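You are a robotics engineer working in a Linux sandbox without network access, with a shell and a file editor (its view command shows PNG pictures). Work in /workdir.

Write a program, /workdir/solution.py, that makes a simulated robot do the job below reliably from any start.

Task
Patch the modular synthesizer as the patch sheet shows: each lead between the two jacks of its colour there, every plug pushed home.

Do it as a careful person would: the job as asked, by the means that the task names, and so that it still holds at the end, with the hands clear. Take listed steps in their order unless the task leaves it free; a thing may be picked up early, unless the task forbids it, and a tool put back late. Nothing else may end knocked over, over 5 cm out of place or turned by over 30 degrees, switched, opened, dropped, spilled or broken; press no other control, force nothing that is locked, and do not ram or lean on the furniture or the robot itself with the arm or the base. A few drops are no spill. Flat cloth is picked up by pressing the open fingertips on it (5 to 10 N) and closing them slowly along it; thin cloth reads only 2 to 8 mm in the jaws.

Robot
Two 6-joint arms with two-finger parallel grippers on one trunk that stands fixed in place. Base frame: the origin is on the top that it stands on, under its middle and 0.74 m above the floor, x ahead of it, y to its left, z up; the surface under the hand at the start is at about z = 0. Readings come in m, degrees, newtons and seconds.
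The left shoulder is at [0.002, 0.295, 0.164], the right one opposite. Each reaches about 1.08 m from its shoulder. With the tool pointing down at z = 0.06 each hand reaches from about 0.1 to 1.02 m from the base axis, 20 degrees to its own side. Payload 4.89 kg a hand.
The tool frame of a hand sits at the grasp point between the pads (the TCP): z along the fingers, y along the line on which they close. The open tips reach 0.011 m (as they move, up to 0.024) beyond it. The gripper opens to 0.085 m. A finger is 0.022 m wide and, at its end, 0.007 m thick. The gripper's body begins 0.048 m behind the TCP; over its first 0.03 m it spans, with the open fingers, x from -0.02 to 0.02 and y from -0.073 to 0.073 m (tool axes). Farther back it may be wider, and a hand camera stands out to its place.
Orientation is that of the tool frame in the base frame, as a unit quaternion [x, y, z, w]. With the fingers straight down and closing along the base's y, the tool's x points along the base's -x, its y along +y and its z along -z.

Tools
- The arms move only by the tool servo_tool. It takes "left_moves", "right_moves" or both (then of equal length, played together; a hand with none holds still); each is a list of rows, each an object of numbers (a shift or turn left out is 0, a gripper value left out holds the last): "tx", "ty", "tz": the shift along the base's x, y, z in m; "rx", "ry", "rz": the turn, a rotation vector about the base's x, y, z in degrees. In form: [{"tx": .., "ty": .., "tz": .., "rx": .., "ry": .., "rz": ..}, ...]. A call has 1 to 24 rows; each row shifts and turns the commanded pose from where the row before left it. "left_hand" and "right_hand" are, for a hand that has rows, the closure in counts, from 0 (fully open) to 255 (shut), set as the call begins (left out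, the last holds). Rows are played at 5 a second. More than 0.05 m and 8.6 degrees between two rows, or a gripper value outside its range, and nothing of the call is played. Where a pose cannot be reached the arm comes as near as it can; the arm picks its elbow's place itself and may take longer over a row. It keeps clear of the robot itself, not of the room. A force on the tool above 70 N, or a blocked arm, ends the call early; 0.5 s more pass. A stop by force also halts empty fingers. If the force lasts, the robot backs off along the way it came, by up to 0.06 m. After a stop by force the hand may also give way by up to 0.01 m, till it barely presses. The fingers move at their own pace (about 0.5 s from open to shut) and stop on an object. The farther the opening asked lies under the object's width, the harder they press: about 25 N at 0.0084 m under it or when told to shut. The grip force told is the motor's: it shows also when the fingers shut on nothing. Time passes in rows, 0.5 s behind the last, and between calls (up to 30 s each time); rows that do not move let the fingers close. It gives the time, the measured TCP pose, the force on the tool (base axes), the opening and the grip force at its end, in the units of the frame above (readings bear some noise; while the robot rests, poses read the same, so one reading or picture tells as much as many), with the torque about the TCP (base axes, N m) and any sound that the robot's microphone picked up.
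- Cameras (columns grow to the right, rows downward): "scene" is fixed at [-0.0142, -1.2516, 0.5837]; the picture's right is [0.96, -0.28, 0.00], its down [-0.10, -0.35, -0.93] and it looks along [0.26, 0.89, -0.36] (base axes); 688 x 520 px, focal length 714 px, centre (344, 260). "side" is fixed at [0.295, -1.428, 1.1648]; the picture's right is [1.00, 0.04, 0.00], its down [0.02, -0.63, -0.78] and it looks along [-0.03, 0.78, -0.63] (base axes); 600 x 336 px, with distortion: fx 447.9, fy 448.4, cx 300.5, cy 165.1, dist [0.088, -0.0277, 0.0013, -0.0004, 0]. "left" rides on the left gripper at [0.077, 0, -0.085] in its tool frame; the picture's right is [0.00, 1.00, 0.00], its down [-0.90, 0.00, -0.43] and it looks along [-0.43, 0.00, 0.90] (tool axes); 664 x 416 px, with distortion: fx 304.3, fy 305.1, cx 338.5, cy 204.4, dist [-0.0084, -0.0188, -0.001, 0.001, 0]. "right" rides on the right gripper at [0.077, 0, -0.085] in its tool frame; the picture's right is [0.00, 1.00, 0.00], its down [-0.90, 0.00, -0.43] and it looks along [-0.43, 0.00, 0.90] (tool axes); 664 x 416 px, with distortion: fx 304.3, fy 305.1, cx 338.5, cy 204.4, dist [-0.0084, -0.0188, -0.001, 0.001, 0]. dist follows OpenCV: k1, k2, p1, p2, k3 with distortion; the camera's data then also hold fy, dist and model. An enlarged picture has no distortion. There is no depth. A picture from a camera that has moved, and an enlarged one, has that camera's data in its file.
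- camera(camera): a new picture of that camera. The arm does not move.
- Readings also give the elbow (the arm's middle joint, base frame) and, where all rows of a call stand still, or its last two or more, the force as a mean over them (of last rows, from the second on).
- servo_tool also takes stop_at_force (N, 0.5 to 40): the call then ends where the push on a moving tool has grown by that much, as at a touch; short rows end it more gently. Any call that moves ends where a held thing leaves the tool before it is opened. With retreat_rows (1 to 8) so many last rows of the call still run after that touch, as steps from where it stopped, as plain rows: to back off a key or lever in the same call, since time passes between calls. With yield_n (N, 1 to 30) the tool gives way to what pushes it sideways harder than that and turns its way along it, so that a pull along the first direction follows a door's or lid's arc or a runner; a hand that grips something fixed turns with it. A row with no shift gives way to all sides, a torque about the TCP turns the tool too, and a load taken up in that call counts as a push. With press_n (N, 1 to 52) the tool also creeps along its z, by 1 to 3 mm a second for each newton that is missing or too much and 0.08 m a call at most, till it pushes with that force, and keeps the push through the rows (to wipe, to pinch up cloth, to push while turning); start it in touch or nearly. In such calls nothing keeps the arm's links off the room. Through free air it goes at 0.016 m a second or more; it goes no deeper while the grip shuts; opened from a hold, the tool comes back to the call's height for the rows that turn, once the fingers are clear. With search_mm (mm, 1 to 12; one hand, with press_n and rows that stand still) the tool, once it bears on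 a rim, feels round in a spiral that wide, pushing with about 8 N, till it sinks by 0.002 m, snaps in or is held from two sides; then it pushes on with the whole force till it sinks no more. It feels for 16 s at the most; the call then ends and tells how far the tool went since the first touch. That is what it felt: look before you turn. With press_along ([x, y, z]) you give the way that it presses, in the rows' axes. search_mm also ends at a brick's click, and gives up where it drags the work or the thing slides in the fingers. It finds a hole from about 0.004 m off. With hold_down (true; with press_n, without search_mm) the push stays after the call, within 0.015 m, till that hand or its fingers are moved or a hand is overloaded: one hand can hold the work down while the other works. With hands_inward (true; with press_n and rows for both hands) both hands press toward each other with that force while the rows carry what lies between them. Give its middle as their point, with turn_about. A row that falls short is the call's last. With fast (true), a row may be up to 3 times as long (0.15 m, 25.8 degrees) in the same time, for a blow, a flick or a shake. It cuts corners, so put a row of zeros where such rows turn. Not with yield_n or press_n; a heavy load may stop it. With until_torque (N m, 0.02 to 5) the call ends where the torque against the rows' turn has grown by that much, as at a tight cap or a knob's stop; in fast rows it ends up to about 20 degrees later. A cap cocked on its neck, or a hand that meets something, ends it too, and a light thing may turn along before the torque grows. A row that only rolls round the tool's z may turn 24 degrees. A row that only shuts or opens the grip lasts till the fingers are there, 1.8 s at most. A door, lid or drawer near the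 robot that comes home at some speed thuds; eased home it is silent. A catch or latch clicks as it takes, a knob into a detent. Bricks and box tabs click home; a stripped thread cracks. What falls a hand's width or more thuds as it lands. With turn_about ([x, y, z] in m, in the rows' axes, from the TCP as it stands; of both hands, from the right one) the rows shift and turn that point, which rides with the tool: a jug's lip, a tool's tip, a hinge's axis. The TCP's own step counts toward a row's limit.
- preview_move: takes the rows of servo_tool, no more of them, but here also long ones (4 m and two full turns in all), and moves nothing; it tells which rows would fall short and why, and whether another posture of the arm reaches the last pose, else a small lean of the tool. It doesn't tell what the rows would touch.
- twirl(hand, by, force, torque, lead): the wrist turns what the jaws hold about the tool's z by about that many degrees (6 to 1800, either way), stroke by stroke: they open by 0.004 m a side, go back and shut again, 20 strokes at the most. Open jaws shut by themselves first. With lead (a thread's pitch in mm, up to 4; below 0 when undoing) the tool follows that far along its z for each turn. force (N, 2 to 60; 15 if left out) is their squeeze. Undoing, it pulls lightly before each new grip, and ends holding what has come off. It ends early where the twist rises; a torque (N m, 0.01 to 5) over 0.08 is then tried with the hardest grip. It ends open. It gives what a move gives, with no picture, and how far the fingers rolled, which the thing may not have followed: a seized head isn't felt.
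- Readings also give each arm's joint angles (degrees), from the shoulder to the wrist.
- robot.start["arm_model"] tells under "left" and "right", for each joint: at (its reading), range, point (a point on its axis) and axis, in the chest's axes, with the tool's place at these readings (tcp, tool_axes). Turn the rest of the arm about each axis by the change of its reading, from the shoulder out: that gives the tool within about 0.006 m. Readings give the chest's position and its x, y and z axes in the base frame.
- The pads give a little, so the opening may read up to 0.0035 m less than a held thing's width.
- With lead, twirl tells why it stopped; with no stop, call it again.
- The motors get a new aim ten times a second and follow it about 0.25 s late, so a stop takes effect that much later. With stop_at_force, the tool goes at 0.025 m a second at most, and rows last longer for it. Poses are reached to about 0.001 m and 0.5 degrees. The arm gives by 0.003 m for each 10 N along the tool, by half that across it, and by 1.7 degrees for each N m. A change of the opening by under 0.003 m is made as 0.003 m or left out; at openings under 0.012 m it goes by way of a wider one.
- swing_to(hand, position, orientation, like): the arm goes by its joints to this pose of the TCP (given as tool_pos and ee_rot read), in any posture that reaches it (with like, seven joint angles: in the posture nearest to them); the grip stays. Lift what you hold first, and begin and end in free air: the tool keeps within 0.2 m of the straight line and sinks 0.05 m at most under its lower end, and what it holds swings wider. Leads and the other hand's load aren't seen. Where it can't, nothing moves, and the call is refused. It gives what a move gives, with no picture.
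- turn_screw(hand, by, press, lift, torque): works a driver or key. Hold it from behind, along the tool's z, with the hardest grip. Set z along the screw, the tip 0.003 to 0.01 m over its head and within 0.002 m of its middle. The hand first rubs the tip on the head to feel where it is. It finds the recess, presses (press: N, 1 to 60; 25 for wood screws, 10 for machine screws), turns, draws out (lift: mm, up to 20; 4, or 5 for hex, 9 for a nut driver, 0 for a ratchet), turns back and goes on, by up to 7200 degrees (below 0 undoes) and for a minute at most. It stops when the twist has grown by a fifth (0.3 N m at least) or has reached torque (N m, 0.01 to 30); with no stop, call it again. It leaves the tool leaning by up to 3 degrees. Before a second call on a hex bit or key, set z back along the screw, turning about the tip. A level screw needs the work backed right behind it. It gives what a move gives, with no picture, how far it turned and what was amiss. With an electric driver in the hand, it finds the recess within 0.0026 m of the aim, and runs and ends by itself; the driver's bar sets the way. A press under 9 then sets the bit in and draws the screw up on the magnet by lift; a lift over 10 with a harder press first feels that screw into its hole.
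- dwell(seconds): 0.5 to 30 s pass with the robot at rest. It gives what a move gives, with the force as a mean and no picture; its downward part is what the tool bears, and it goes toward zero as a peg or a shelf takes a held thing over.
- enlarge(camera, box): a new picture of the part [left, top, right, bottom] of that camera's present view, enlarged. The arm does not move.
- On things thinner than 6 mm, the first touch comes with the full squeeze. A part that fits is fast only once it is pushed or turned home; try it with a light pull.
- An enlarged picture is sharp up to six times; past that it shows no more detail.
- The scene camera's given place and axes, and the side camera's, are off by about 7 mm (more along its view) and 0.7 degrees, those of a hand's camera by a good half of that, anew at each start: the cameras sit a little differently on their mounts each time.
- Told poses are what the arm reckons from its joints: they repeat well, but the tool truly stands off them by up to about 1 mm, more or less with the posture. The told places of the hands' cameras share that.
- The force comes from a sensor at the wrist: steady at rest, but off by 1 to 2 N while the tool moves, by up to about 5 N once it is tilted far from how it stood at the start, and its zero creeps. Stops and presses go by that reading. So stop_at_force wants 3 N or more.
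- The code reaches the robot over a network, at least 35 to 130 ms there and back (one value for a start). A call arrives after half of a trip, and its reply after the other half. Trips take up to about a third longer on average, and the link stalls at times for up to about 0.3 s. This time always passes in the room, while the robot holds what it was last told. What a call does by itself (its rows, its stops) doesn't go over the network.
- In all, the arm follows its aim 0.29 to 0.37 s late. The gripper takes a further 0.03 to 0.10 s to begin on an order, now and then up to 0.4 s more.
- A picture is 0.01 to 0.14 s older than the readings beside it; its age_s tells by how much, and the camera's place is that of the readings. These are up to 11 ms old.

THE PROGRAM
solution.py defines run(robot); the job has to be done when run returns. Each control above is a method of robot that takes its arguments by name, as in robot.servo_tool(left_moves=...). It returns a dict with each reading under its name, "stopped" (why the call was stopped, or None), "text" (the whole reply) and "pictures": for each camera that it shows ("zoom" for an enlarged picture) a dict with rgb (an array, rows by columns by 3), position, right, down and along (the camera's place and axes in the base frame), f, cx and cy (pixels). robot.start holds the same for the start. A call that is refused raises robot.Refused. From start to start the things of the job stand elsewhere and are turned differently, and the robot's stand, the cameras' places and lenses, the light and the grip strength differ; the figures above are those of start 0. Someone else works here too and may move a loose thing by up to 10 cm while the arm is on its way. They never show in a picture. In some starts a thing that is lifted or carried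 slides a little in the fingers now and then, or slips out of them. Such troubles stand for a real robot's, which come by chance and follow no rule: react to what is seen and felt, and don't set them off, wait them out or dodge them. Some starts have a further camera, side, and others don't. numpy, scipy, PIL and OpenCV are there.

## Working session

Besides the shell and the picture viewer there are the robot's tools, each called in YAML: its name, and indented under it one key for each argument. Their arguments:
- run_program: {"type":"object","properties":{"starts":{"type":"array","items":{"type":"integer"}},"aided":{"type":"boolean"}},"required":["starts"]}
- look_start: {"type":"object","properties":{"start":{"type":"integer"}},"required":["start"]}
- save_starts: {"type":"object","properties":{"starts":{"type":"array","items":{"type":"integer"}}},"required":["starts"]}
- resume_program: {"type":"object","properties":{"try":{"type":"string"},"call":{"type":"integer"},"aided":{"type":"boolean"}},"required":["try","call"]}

Start 0 reads:
time_s: 0.0
left_tool_pos: [0.5597, 0.0387, 0.368]
left_ee_rot: [-0.001, 1.0, 0.0, 0.0]
left_ft_force: [0.0, 0.0, 0.0]
left_moment: [0.0, 0.0, 0.0]
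left_grip_width: 0.0853
left_finger_force: 0.2
left_joint angles: [25.0, 17.0, 0.0, 67.2, 84.2, 90.0, 25.1]
left_elbow: [0.1692, 0.3608, 0.5698]
right_tool_pos: [0.5515, -0.4009, 0.3678]
right_ee_rot: [-0.001, 1.0, -0.001, 0.001]
right_ft_force: [0.0, 0.0, 0.0]
right_moment: [0.0, 0.0, 0.0]
right_grip_width: 0.0853
right_finger_force: 0.0
right_joint angles: [-13.6, -2.5, 0.0, 89.4, 87.0, 90.1, -13.6]
right_elbow: [0.0439, -0.4089, 0.5891]
chest position: [0.0, 0.0001, 0.1642]
chest axes: [[1.0, 0.0004, 0.0], [-0.0004, 1.0, 0.0], [0.0, 0.0, 1.0]]
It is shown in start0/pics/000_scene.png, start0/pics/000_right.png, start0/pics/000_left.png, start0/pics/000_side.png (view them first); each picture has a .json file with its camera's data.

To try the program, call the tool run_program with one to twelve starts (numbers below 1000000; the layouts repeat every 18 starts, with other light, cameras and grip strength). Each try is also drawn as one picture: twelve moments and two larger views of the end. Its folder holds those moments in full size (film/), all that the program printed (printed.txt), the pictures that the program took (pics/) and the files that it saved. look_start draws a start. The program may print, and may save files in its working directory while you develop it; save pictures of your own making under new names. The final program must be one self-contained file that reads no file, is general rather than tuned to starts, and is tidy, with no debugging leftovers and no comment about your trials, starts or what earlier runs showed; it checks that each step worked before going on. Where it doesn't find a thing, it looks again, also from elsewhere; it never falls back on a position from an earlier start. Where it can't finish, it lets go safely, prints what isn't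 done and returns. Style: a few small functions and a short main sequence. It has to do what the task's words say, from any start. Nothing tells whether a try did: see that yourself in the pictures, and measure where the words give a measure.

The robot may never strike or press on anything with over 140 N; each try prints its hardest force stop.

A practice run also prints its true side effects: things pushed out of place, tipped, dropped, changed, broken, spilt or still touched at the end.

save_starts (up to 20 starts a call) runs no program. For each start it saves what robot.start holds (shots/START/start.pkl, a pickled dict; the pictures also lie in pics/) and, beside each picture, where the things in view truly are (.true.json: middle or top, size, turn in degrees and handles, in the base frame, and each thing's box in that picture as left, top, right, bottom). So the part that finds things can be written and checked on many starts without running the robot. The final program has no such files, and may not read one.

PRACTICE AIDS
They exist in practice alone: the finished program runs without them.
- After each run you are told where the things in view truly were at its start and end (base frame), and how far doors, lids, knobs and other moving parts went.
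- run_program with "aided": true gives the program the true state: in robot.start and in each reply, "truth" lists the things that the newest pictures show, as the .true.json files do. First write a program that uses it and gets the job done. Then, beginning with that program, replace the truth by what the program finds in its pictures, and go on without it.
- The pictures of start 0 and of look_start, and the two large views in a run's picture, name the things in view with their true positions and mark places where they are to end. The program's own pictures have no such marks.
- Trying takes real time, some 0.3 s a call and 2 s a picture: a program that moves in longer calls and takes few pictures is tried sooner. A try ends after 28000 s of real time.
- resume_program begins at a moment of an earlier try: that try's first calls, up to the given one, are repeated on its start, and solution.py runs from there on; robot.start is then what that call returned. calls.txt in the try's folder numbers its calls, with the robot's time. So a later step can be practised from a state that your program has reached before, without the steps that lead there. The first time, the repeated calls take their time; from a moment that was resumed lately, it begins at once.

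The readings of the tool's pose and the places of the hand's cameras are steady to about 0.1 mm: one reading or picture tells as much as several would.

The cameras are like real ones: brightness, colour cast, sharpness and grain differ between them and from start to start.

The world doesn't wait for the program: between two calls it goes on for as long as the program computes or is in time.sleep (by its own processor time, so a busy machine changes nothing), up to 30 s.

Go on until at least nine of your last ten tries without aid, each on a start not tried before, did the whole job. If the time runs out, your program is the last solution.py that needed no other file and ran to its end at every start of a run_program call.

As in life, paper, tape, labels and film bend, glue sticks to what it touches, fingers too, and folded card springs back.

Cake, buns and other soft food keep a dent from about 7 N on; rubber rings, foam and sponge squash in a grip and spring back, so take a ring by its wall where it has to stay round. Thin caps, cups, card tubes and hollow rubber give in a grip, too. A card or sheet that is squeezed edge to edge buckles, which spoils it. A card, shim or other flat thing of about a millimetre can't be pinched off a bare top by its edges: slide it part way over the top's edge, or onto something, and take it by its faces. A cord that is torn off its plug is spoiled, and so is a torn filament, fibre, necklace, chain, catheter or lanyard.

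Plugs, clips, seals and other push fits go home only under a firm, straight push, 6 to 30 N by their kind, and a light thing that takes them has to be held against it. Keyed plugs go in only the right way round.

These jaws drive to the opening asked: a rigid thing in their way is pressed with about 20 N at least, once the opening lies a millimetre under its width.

```bash
cd /workdir; ls -laR . | head -50; cat start0/pics/*.json; nproc; free -g; python3 -c "import cv2, scipy, numpy; print(cv2.__version__, scipy.__version__, numpy.__version__)"; python3 --version
```

```text
.:
total 16
drwxr-xr-x  4 agent agent 4096 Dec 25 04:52 .
drwxr-xr-x 22 root  root  4096 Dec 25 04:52 ..
drwxr-xr-x  2 agent agent 4096 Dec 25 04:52 pics
drwxr-xr-x  3 agent agent 4096 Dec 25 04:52 start0

./pics:
total 8
drwxr-xr-x 2 agent agent 4096 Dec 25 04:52 .
drwxr-xr-x 4 agent agent 4096 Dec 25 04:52 ..

./start0:
total 12
drwxr-xr-x 3 agent agent 4096 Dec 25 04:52 .
drwxr-xr-x 4 agent agent 4096 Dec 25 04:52 ..
drwxr-xr-x 2 agent agent 4096 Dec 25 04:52 pics

./start0/pics:
total 1684
drwxr-xr-x 2 agent agent   4096 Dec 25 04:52 .
drwxr-xr-x 3 agent agent   4096 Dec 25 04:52 ..
-rw-r--r-- 1 agent agent    272 Jan  1  1970 000_left.json
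-rw-r--r-- 1 agent agent 445646 Jan  1  1970 000_left.png
-rw-r--r-- 1 agent agent    275 Jan  1  1970 000_right.json
-rw-r--r-- 1 agent agent 412220 Jan  1  1970 000_right.png
-rw-r--r-- 1 agent agent    200 Jan  1  1970 000_scene.json
-rw-r--r-- 1 agent agent 514308 Jan  1  1970 000_scene.png
-rw-r--r-- 1 agent agent    273 Jan  1  1970 000_side.json
-rw-r--r-- 1 agent agent 319780 Jan  1  1970 000_side.png
{"position": [0.482, 0.0389, 0.4532], "right": [0.0004, 1.0, 0.0005], "down": [0.9026, -0.0006, 0.4304], "along": [0.4304, 0.0003, -0.9026], "f": 304.3, "cx": 338.5, "cy": 204.4, "fy": 305.1, "dist": [-0.0084, -0.0188, -0.001, 0.001, 0], "model": "radial", "age_s": 0.032}{"position": [0.4756, -0.4009, 0.4523], "right": [0.0003, 1.0, -0.0012], "down": [0.9021, 0.0003, 0.4314], "along": [0.4314, -0.0012, -0.9021], "f": 304.3, "cx": 338.5, "cy": 204.4, "fy": 305.1, "dist": [-0.0084, -0.0188, -0.001, 0.001, 0], "model": "radial", "age_s": 0.036}{"position": [-0.0142, -1.2516, 0.5837], "right": [0.9592, -0.2826, 0.0], "down": [-0.1027, -0.3487, -0.9316], "along": [0.2633, 0.8936, -0.3635], "f": 714.3, "cx": 344.0, "cy": 260.0, "age_s": 0.028}{"position": [0.295, -1.428, 1.1648], "right": [0.9992, 0.0392, 0.0], "down": [0.0247, -0.6286, -0.7773], "along": [-0.0305, 0.7767, -0.6291], "f": 447.9, "cx": 300.5, "cy": 165.1, "fy": 448.4, "dist": [0.088, -0.0277, 0.0013, -0.0004, 0], "model": "radial", "age_s": 0.02}2
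               total        used        free      shared  buff/cache   available
Mem:               3           0           3           0           0           3
Swap:              0           0           0
4.12.0 1.16.1 2.3.5
Python 3.13.15
```

View /workdir/start0/pics/000_scene.png

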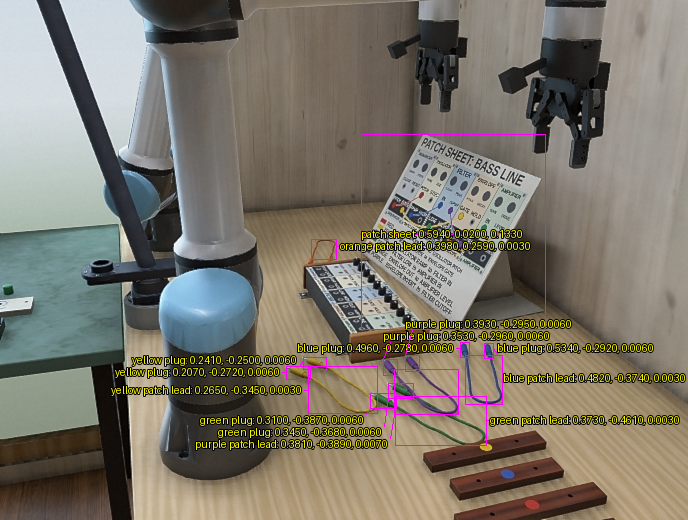

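View /workdir/start0/pics/000_right.png

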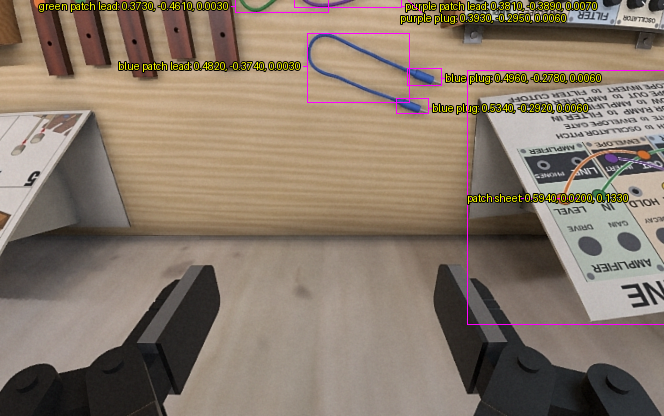

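View /workdir/start0/pics/000_left.png

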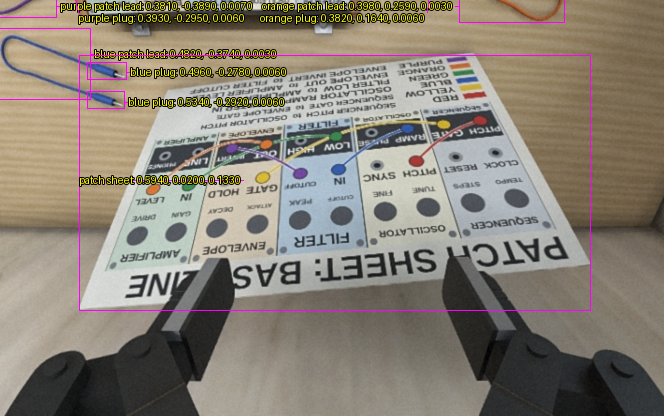

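View /workdir/start0/pics/000_side.png

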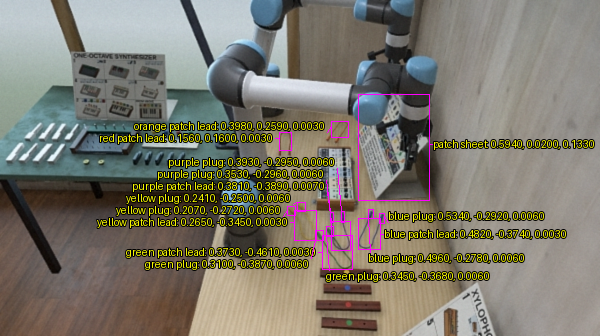

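save_starts:
  starts: [0,1,2,3,4,5,6,7,8,9,10,11,12,13,14,15,16,17]

```text
shots/0: start.pkl, pics/000_scene.true.json, pics/000_right.true.json, pics/000_left.true.json, pics/000_side.true.json
shots/1: start.pkl, pics/000_scene.true.json, pics/000_right.true.json, pics/000_left.true.json, pics/000_side.true.json
shots/2: start.pkl, pics/000_scene.true.json, pics/000_right.true.json, pics/000_left.true.json, pics/000_side.true.json
shots/3: start.pkl, pics/000_scene.true.json, pics/000_right.true.json, pics/000_left.true.json, pics/000_side.true.json
shots/4: start.pkl, pics/000_scene.true.json, pics/000_right.true.json, pics/000_left.true.json, pics/000_side.true.json
shots/5: start.pkl, pics/000_scene.true.json, pics/000_right.true.json, pics/000_left.true.json, pics/000_side.true.json
shots/6: start.pkl, pics/000_scene.true.json, pics/000_right.true.json, pics/000_left.true.json, pics/000_side.true.json
shots/7: start.pkl, pics/000_scene.true.json, pics/000_right.true.json, pics/000_left.true.json, pics/000_side.true.json
shots/8: start.pkl, pics/000_scene.true.json, pics/000_right.true.json, pics/000_left.true.json, pics/000_side.true.json
shots/9: start.pkl, pics/000_scene.true.json, pics/000_right.true.json, pics/000_left.true.json, pics/000_side.true.json
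shots/10: start.pkl, pics/000_scene.true.json, pics/000_right.true.json, pics/000_left.true.json, pics/000_side.true.json
shots/11: start.pkl, pics/000_scene.true.json, pics/000_right.true.json, pics/000_left.true.json, pics/000_side.true.json
shots/12: start.pkl, pics/000_scene.true.json, pics/000_right.true.json, pics/000_left.true.json, pics/000_side.true.json
shots/13: start.pkl, pics/000_scene.true.json, pics/000_right.true.json, pics/000_left.true.json, pics/000_side.true.json
shots/14: start.pkl, pics/000_scene.true.json, pics/000_right.true.json, pics/000_left.true.json, pics/000_side.true.json
shots/15: start.pkl, pics/000_scene.true.json, pics/000_right.true.json, pics/000_left.true.json, pics/000_side.true.json
shots/16: start.pkl, pics/000_scene.true.json, pics/000_right.true.json, pics/000_left.true.json, pics/000_side.true.json
shots/17: start.pkl, pics/000_scene.true.json, pics/000_right.true.json, pics/000_left.true.json, pics/000_side.true.json
```

```bash
cd /workdir; ls shots/0 shots/0/pics shots/1/pics; cat shots/0/pics/000_scene.true.json; echo; cat shots/0/pics/000_side.true.json; python3 -c "
import pickle
d=pickle.load(open('shots/0/start.pkl','rb'))
for k,v in d.items():
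    if k=='pictures':
        for c,p in v.items(): print(c,{a:(b if a!='rgb' else b.shape) for a,b in p.items()})
    else: print(k,':',v)
"
```

```text
shots/0:
pics
start.pkl

shots/0/pics:
000_left.json
000_left.png
000_left.true.json
000_right.json
000_right.png
000_right.true.json
000_scene.json
000_scene.png
000_scene.true.json
000_side.json
000_side.png
000_side.true.json

shots/1/pics:
000_left.json
000_left.png
000_left.true.json
000_right.json
000_right.png
000_right.true.json
000_scene.json
000_scene.png
000_scene.true.json
000_side.json
000_side.png
000_side.true.json
{"time_s": 0.0, "things": [{"name": "red patch lead", "centre": [0.156, 0.16, 0.003], "corners": [[0.136, 0.218, 0.002], [0.139, 0.087, 0.005], [0.178, 0.089, 0.005], [0.165, 0.222, 0.002]], "top_z": 0.006}, {"name": "yellow patch lead", "centre": [0.265, -0.345, 0.003], "corners": [[0.22, -0.291, 0.005], [0.27, -0.403, 0.002], [0.297, -0.394, 0.002], [0.253, -0.269, 0.005]], "top_z": 0.006, "box": [308, 366, 377, 413]}, {"name": "yellow plug", "centre": [0.207, -0.272, 0.006], "size": [0.011, 0.011, 0.05], "yaw": -169.0, "tilt": 90, "foot_top_z": [0.0, 0.011], "box": [286, 366, 310, 379]}, {"name": "yellow plug", "centre": [0.241, -0.25, 0.006], "size": [0.011, 0.011, 0.05], "yaw": 42.0, "tilt": 90, "foot_top_z": [0.0, 0.011], "box": [303, 357, 326, 369]}, {"name": "blue patch lead", "centre": [0.482, -0.374, 0.003], "corners": [[0.447, -0.423, 0.002], [0.477, -0.432, 0.002], [0.526, -0.313, 0.005], [0.488, -0.3, 0.005]], "top_z": 0.006, "box": [465, 355, 502, 404]}, {"name": "blue plug", "centre": [0.496, -0.278, 0.006], "size": [0.011, 0.011, 0.05], "yaw": 60.0, "tilt": 90, "foot_top_z": [0.0, 0.011], "box": [460, 342, 469, 357]}, {"name": "blue plug", "centre": [0.534, -0.292, 0.006], "size":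 [0.011, 0.011, 0.05], "yaw": 131.0, "tilt": 90, "foot_top_z": [0.0, 0.011], "box": [484, 343, 493, 358]}, {"name": "green patch lead", "centre": [0.373, -0.461, 0.003], "corners": [[0.321, -0.407, 0.005], [0.386, -0.519, 0.002], [0.416, -0.505, 0.002], [0.356, -0.388, 0.005]], "top_z": 0.006, "box": [395, 396, 486, 445]}, {"name": "green plug", "centre": [0.31, -0.387, 0.006], "size": [0.011, 0.011, 0.05], "yaw": 169.0, "tilt": 90, "foot_top_z": [0.0, 0.011], "box": [370, 393, 396, 408]}, {"name": "green plug", "centre": [0.345, -0.368, 0.006], "size": [0.011, 0.011, 0.05], "yaw": -172.0, "tilt": 90, "foot_top_z": [0.0, 0.011], "box": [388, 383, 413, 398]}, {"name": "orange patch lead", "centre": [0.398, 0.259, 0.003], "corners": [[0.353, 0.2, 0.005], [0.391, 0.185, 0.005], [0.434, 0.307, 0.002], [0.409, 0.322, 0.002]], "top_z": 0.006, "box": [311, 239, 336, 259]}, {"name": "orange plug", "centre": [0.382, 0.164, 0.006], "size": [0.011, 0.011, 0.05], "yaw": -1.0, "tilt": 90, "foot_top_z": [0.0, 0.011]}, {"name": "purple patch lead", "centre": [0.381, -0.389, 0.007], "corners": [[0.354, -0.319, 0.005], [0.365, -0.438, 0.011], [0.404, -0.439, 0.003], [0.394, -0.318, 0.005]], "top_z": 0.014, "box": [394, 369, 458, 414]}, {"name": "purple plug", "centre": [0.353, -0.296, 0.006], "size": [0.011, 0.011, 0.05], "yaw": 175.0, "tilt": 90, "foot_top_z": [0.0, 0.011], "box": [383, 359, 397, 375]}, {"name": "purple plug", "centre": [0.393, -0.295, 0.006], "size": [0.011, 0.011, 0.05], "yaw": 23.0, "tilt": 90, "foot_top_z": [0.0, 0.011], "box": [405, 355, 419, 371]}, {"name": "patch sheet", "centre": [0.594, 0.02, 0.133], "size": [0.42, 0.193, 0.265], "yaw": -84.0, "tilt": 0, "foot_top_z": [0.0, 0.265], "box": [361, 134, 545, 329]}]}
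{"time_s": 0.0, "things": [{"name": "red patch lead", "centre": [0.156, 0.16, 0.003], "corners": [[0.136, 0.218, 0.002], [0.139, 0.087, 0.005], [0.178, 0.089, 0.005], [0.165, 0.222, 0.002]], "top_z": 0.006, "box": [279, 132, 291, 150]}, {"name": "yellow patch lead", "centre": [0.265, -0.345, 0.003], "corners": [[0.22, -0.291, 0.005], [0.27, -0.403, 0.002], [0.297, -0.394, 0.002], [0.253, -0.269, 0.005]], "top_z": 0.006, "box": [294, 210, 316, 240]}, {"name": "yellow plug", "centre": [0.207, -0.272, 0.006], "size": [0.011, 0.011, 0.05], "yaw": -169.0, "tilt": 90, "foot_top_z": [0.0, 0.011], "box": [287, 206, 295, 215]}, {"name": "yellow plug", "centre": [0.241, -0.25, 0.006], "size": [0.011, 0.011, 0.05], "yaw": 42.0, "tilt": 90, "foot_top_z": [0.0, 0.011], "box": [297, 202, 305, 211]}, {"name": "blue patch lead", "centre": [0.482, -0.374, 0.003], "corners": [[0.447, -0.423, 0.002], [0.477, -0.432, 0.002], [0.526, -0.313, 0.005], [0.488, -0.3, 0.005]], "top_z": 0.006, "box": [358, 218, 380, 249]}, {"name": "blue plug", "centre": [0.496, -0.278, 0.006], "size": [0.011, 0.011, 0.05], "yaw": 60.0, "tilt": 90, "foot_top_z": [0.0, 0.011], "box": [368, 209, 373, 218]}, {"name": "blue plug", "centre": [0.534, -0.292, 0.006], "size": [0.011, 0.011, 0.05], "yaw": 131.0, "tilt": 90, "foot_top_z": [0.0, 0.011], "box": [379, 213, 384, 223]}, {"name": "green patch lead", "centre": [0.373, -0.461, 0.003], "corners": [[0.321, -0.407, 0.005], [0.386, -0.519, 0.002], [0.416, -0.505, 0.002], [0.356, -0.388, 0.005]], "top_z": 0.006, "box": [322, 235, 352, 269]}, {"name": "green plug", "centre": [0.31, -0.387, 0.006], "size": [0.011, 0.011, 0.05], "yaw": 169.0, "tilt": 90, "foot_top_z": [0.0, 0.011], "box": [315, 230, 323, 240]}, {"name": "green plug", "centre": [0.345, -0.368, 0.006], "size":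 [0.011, 0.011, 0.05], "yaw": -172.0, "tilt": 90, "foot_top_z": [0.0, 0.011], "box": [326, 226, 333, 236]}, {"name": "orange patch lead", "centre": [0.398, 0.259, 0.003], "corners": [[0.353, 0.2, 0.005], [0.391, 0.185, 0.005], [0.434, 0.307, 0.002], [0.409, 0.322, 0.002]], "top_z": 0.006, "box": [331, 121, 348, 137]}, {"name": "orange plug", "centre": [0.382, 0.164, 0.006], "size": [0.011, 0.011, 0.05], "yaw": -1.0, "tilt": 90, "foot_top_z": [0.0, 0.011]}, {"name": "purple patch lead", "centre": [0.381, -0.389, 0.007], "corners": [[0.354, -0.319, 0.005], [0.365, -0.438, 0.011], [0.404, -0.439, 0.003], [0.394, -0.318, 0.005]], "top_z": 0.014, "box": [331, 221, 350, 250]}, {"name": "purple plug", "centre": [0.353, -0.296, 0.006], "size": [0.011, 0.011, 0.05], "yaw": 175.0, "tilt": 90, "foot_top_z": [0.0, 0.011], "box": [330, 212, 333, 222]}, {"name": "purple plug", "centre": [0.393, -0.295, 0.006], "size": [0.011, 0.011, 0.05], "yaw": 23.0, "tilt": 90, "foot_top_z": [0.0, 0.011], "box": [341, 211, 344, 222]}, {"name": "patch sheet", "centre": [0.594, 0.02, 0.133], "size": [0.42, 0.193, 0.265], "yaw": -84.0, "tilt": 0, "foot_top_z": [0.0, 0.265], "box": [358, 94, 429, 200]}]}stopped : None
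text : time_s: 0.0
left_tool_pos: [0.5597, 0.0387, 0.368]
left_ee_rot: [-0.001, 1.0, 0.0, 0.0]
left_ft_force: [0.0, 0.0, 0.0]
left_moment: [0.0, 0.0, 0.0]
left_grip_width: 0.0853
left_finger_force: 0.2
left_joint angles: [25.0, 17.0, 0.0, 67.2, 84.2, 90.0, 25.1]
left_elbow: [0.1692, 0.3608, 0.5698]
right_tool_pos: [0.5515, -0.4009, 0.3678]
right_ee_rot: [-0.001, 1.0, -0.001, 0.001]
right_ft_force: [0.0, 0.0, 0.0]
right_moment: [0.0, 0.0, 0.0]
right_grip_width: 0.0853
right_finger_force: 0.0
right_joint angles: [-13.6, -2.5, 0.0, 89.4, 87.0, 90.1, -13.6]
right_elbow: [0.0439, -0.4089, 0.5891]
chest position: [0.0, 0.0001, 0.1642]
chest axes: [[1.0, 0.0004, 0.0], [-0.0004, 1.0, 0.0], [0.0, 0.0, 1.0]]
time_s : 0.0
left_tool_pos : [0.5597, 0.0387, 0.368]
left_ee_rot : [-0.001, 1.0, 0.0, 0.0]
left_ft_force : [0.0, 0.0, 0.0]
left_moment : [0.0, 0.0, 0.0]
left_grip_width : 0.0853
left_finger_force : 0.2
left_joint angles : [25.0, 17.0, 0.0, 67.2, 84.2, 90.0, 25.1]
left_elbow : [0.1692, 0.3608, 0.5698]
right_tool_pos : [0.5515, -0.4009, 0.3678]
right_ee_rot : [-0.001, 1.0, -0.001, 0.001]
right_ft_force : [0.0, 0.0, 0.0]
right_moment : [0.0, 0.0, 0.0]
right_grip_width : 0.0853
right_finger_force : 0.0
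right_joint angles : [-13.6, -2.5, 0.0, 89.4, 87.0, 90.1, -13.6]
right_elbow : [0.0439, -0.4089, 0.5891]
chest position : [0.0, 0.0001, 0.1642]
chest axes : [[1.0, 0.0004, 0.0], [-0.0004, 1.0, 0.0], [0.0, 0.0, 1.0]]
scene {'position': array([-0.0142, -1.2516,  0.5837]), 'right': array([ 0.9592, -0.2826,  0.    ]), 'down': array([-0.1027, -0.3487, -0.9316]), 'along': array([ 0.2633,  0.8936, -0.3635]), 'f': 714.3, 'cx': 344.0, 'cy': 260.0, 'age_s': 0.028, 'rgb': (520, 688, 3)}
right {'position': array([ 0.4756, -0.4009,  0.4523]), 'right': array([ 3.0e-04,  1.0e+00, -1.2e-03]), 'down': array([9.021e-01, 3.000e-04, 4.314e-01]), 'along': array([ 0.4314, -0.0012, -0.9021]), 'f': 304.3, 'cx': 338.5, 'cy': 204.4, 'fy': 305.1, 'dist': array([-0.0084, -0.0188, -0.001 ,  0.001 ,  0.    ]), 'model': 'radial', 'age_s': 0.036, 'rgb': (416, 664, 3)}
left {'position': array([0.482 , 0.0389, 0.4532]), 'right': array([4.e-04, 1.e+00, 5.e-04]), 'down': array([ 9.026e-01, -6.000e-04,  4.304e-01]), 'along': array([ 4.304e-01,  3.000e-04, -9.026e-01]), 'f': 304.3, 'cx': 338.5, 'cy': 204.4, 'fy': 305.1, 'dist': array([-0.0084, -0.0188, -0.001 ,  0.001 ,  0.    ]), 'model': 'radial', 'age_s': 0.032, 'rgb': (416, 664, 3)}
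side {'position': array([ 0.295 , -1.428 ,  1.1648]), 'right': array([0.9992, 0.0392, 0.    ]), 'down': array([ 0.0247, -0.6286, -0.7773]), 'along': array([-0.0305,  0.7767, -0.6291]), 'f': 447.9, 'cx': 300.5, 'cy': 165.1, 'fy': 448.4, 'dist': array([ 0.088 , -0.0277,  0.0013, -0.0004,  0.    ]), 'model': 'radial', 'age_s': 0.02, 'rgb': (336, 600, 3)}
arm_model : {'left': {'at': [25.05, 16.99, 0.0, 67.22, 84.21, 90.01, 25.09], 'range': [[-170.0, 170.0], [-95.0, 112.0], [0.0, 0.0], [2.0, 164.0], [-66.0, 273.0], [-170.0, 170.0], [-175.0, 175.0]], 'point': [[0.06, 0.42, 0.0], [0.0016, 0.295, 0.0], [0.0016, 0.295, 0.0], [0.1696, 0.3611, 0.4065], [0.5229, 0.196, 0.446], [0.4691, 0.0809, 0.446], [0.5597, 0.0386, 0.346]], 'axis': [[0.0, 0.0, -1.0], [0.4234, 0.906, 0.0], [0.0, 0.0, 0.0], [0.4234, 0.906, 0.0], [-0.4234, -0.906, 0.0], [0.906, -0.4234, 0.0], [0.0, -0.0001, 1.0]], 'slides': [False, False, False, False, False, False, False], 'tcp': [0.5597, 0.0386, 0.204], 'tool_axes': [[-1.0, -0.0007, 0.0], [-0.0007, 1.0, 0.0001], [0.0, 0.0001, -1.0]]}, 'right': {'at': [-13.59, -2.51, 0.0, 89.42, 86.99, 90.07, -13.64], 'range': [[-170.0, 170.0], [-95.0, 112.0], [0.0, 0.0], [2.0, 164.0], [-66.0, 273.0], [-170.0, 170.0], [-175.0, 175.0]], 'point': [[0.06, -0.42, 0.0], [0.0924, -0.2859, 0.0], [0.0924, -0.2859, 0.0], [0.0435, -0.4088, 0.4246], [0.424, -0.5008, 0.4458], [0.4538, -0.3773, 0.4458], [0.5511, -0.401, 0.3459]], 'axis': [[0.0, 0.0, 1.0], [0.2349, 0.972, 0.0], [0.0, 0.0, 0.0], [0.2349, 0.972, 0.0], [-0.2349, -0.972, 0.0], [-0.972, 0.2349, -0.0014], [0.001, -0.0016, -1.0]], 'slides': [False, False, False, False, False, False, False], 'tcp': [0.5513, -0.4012, 0.2039], 'tool_axes': [[-1.0, -0.001, -0.001], [-0.001, 1.0, -0.0016], [0.001, -0.0016, -1.0]]}}
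```

```bash
cd /workdir; mkdir -p tmp; cat > tmp/mont.py <<'E'
import cv2, numpy as np, sys
def mont(files, cols, out, scale=1.0):
    ims=[cv2.imread(f) if isinstance(f,str) else f for f in files]
    ims=[cv2.resize(i,None,fx=scale,fy=scale,interpolation=cv2.INTER_AREA if scale<1 else cv2.INTER_CUBIC) for i in ims]
    h=max(i.shape[0] for i in ims); w=max(i.shape[1] for i in ims)
    rows=(len(ims)+cols-1)//cols
    M=np.zeros((rows*h,cols*w,3),np.uint8)
    for k,i in enumerate(ims):
        M[(k//cols)*h:(k//cols)*h+i.shape[0],(k%cols)*w:(k%cols)*w+i.shape[1]]=i
    cv2.imwrite(out,M)
if __name__=='__main__':
    mont(sys.argv[4:],int(sys.argv[2]),sys.argv[1],float(sys.argv[3]))
E
python3 tmp/mont.py tmp/a.png 3 0.9 shots/{0,1,2,3,4,5,6,7,8}/pics/000_scene.png
python3 tmp/mont.py tmp/b.png 3 0.9 shots/{9,10,11,12,13,14,15,16,17}/pics/000_scene.png
python3 tmp/mont.py tmp/c.png 3 0.9 shots/{0,1,2,3,4,5,6,7,8}/pics/000_left.png
python3 tmp/mont.py tmp/d.png 3 0.9 shots/{9,10,11,12,13,14,15,16,17}/pics/000_left.png

```

```text
(no output)
```

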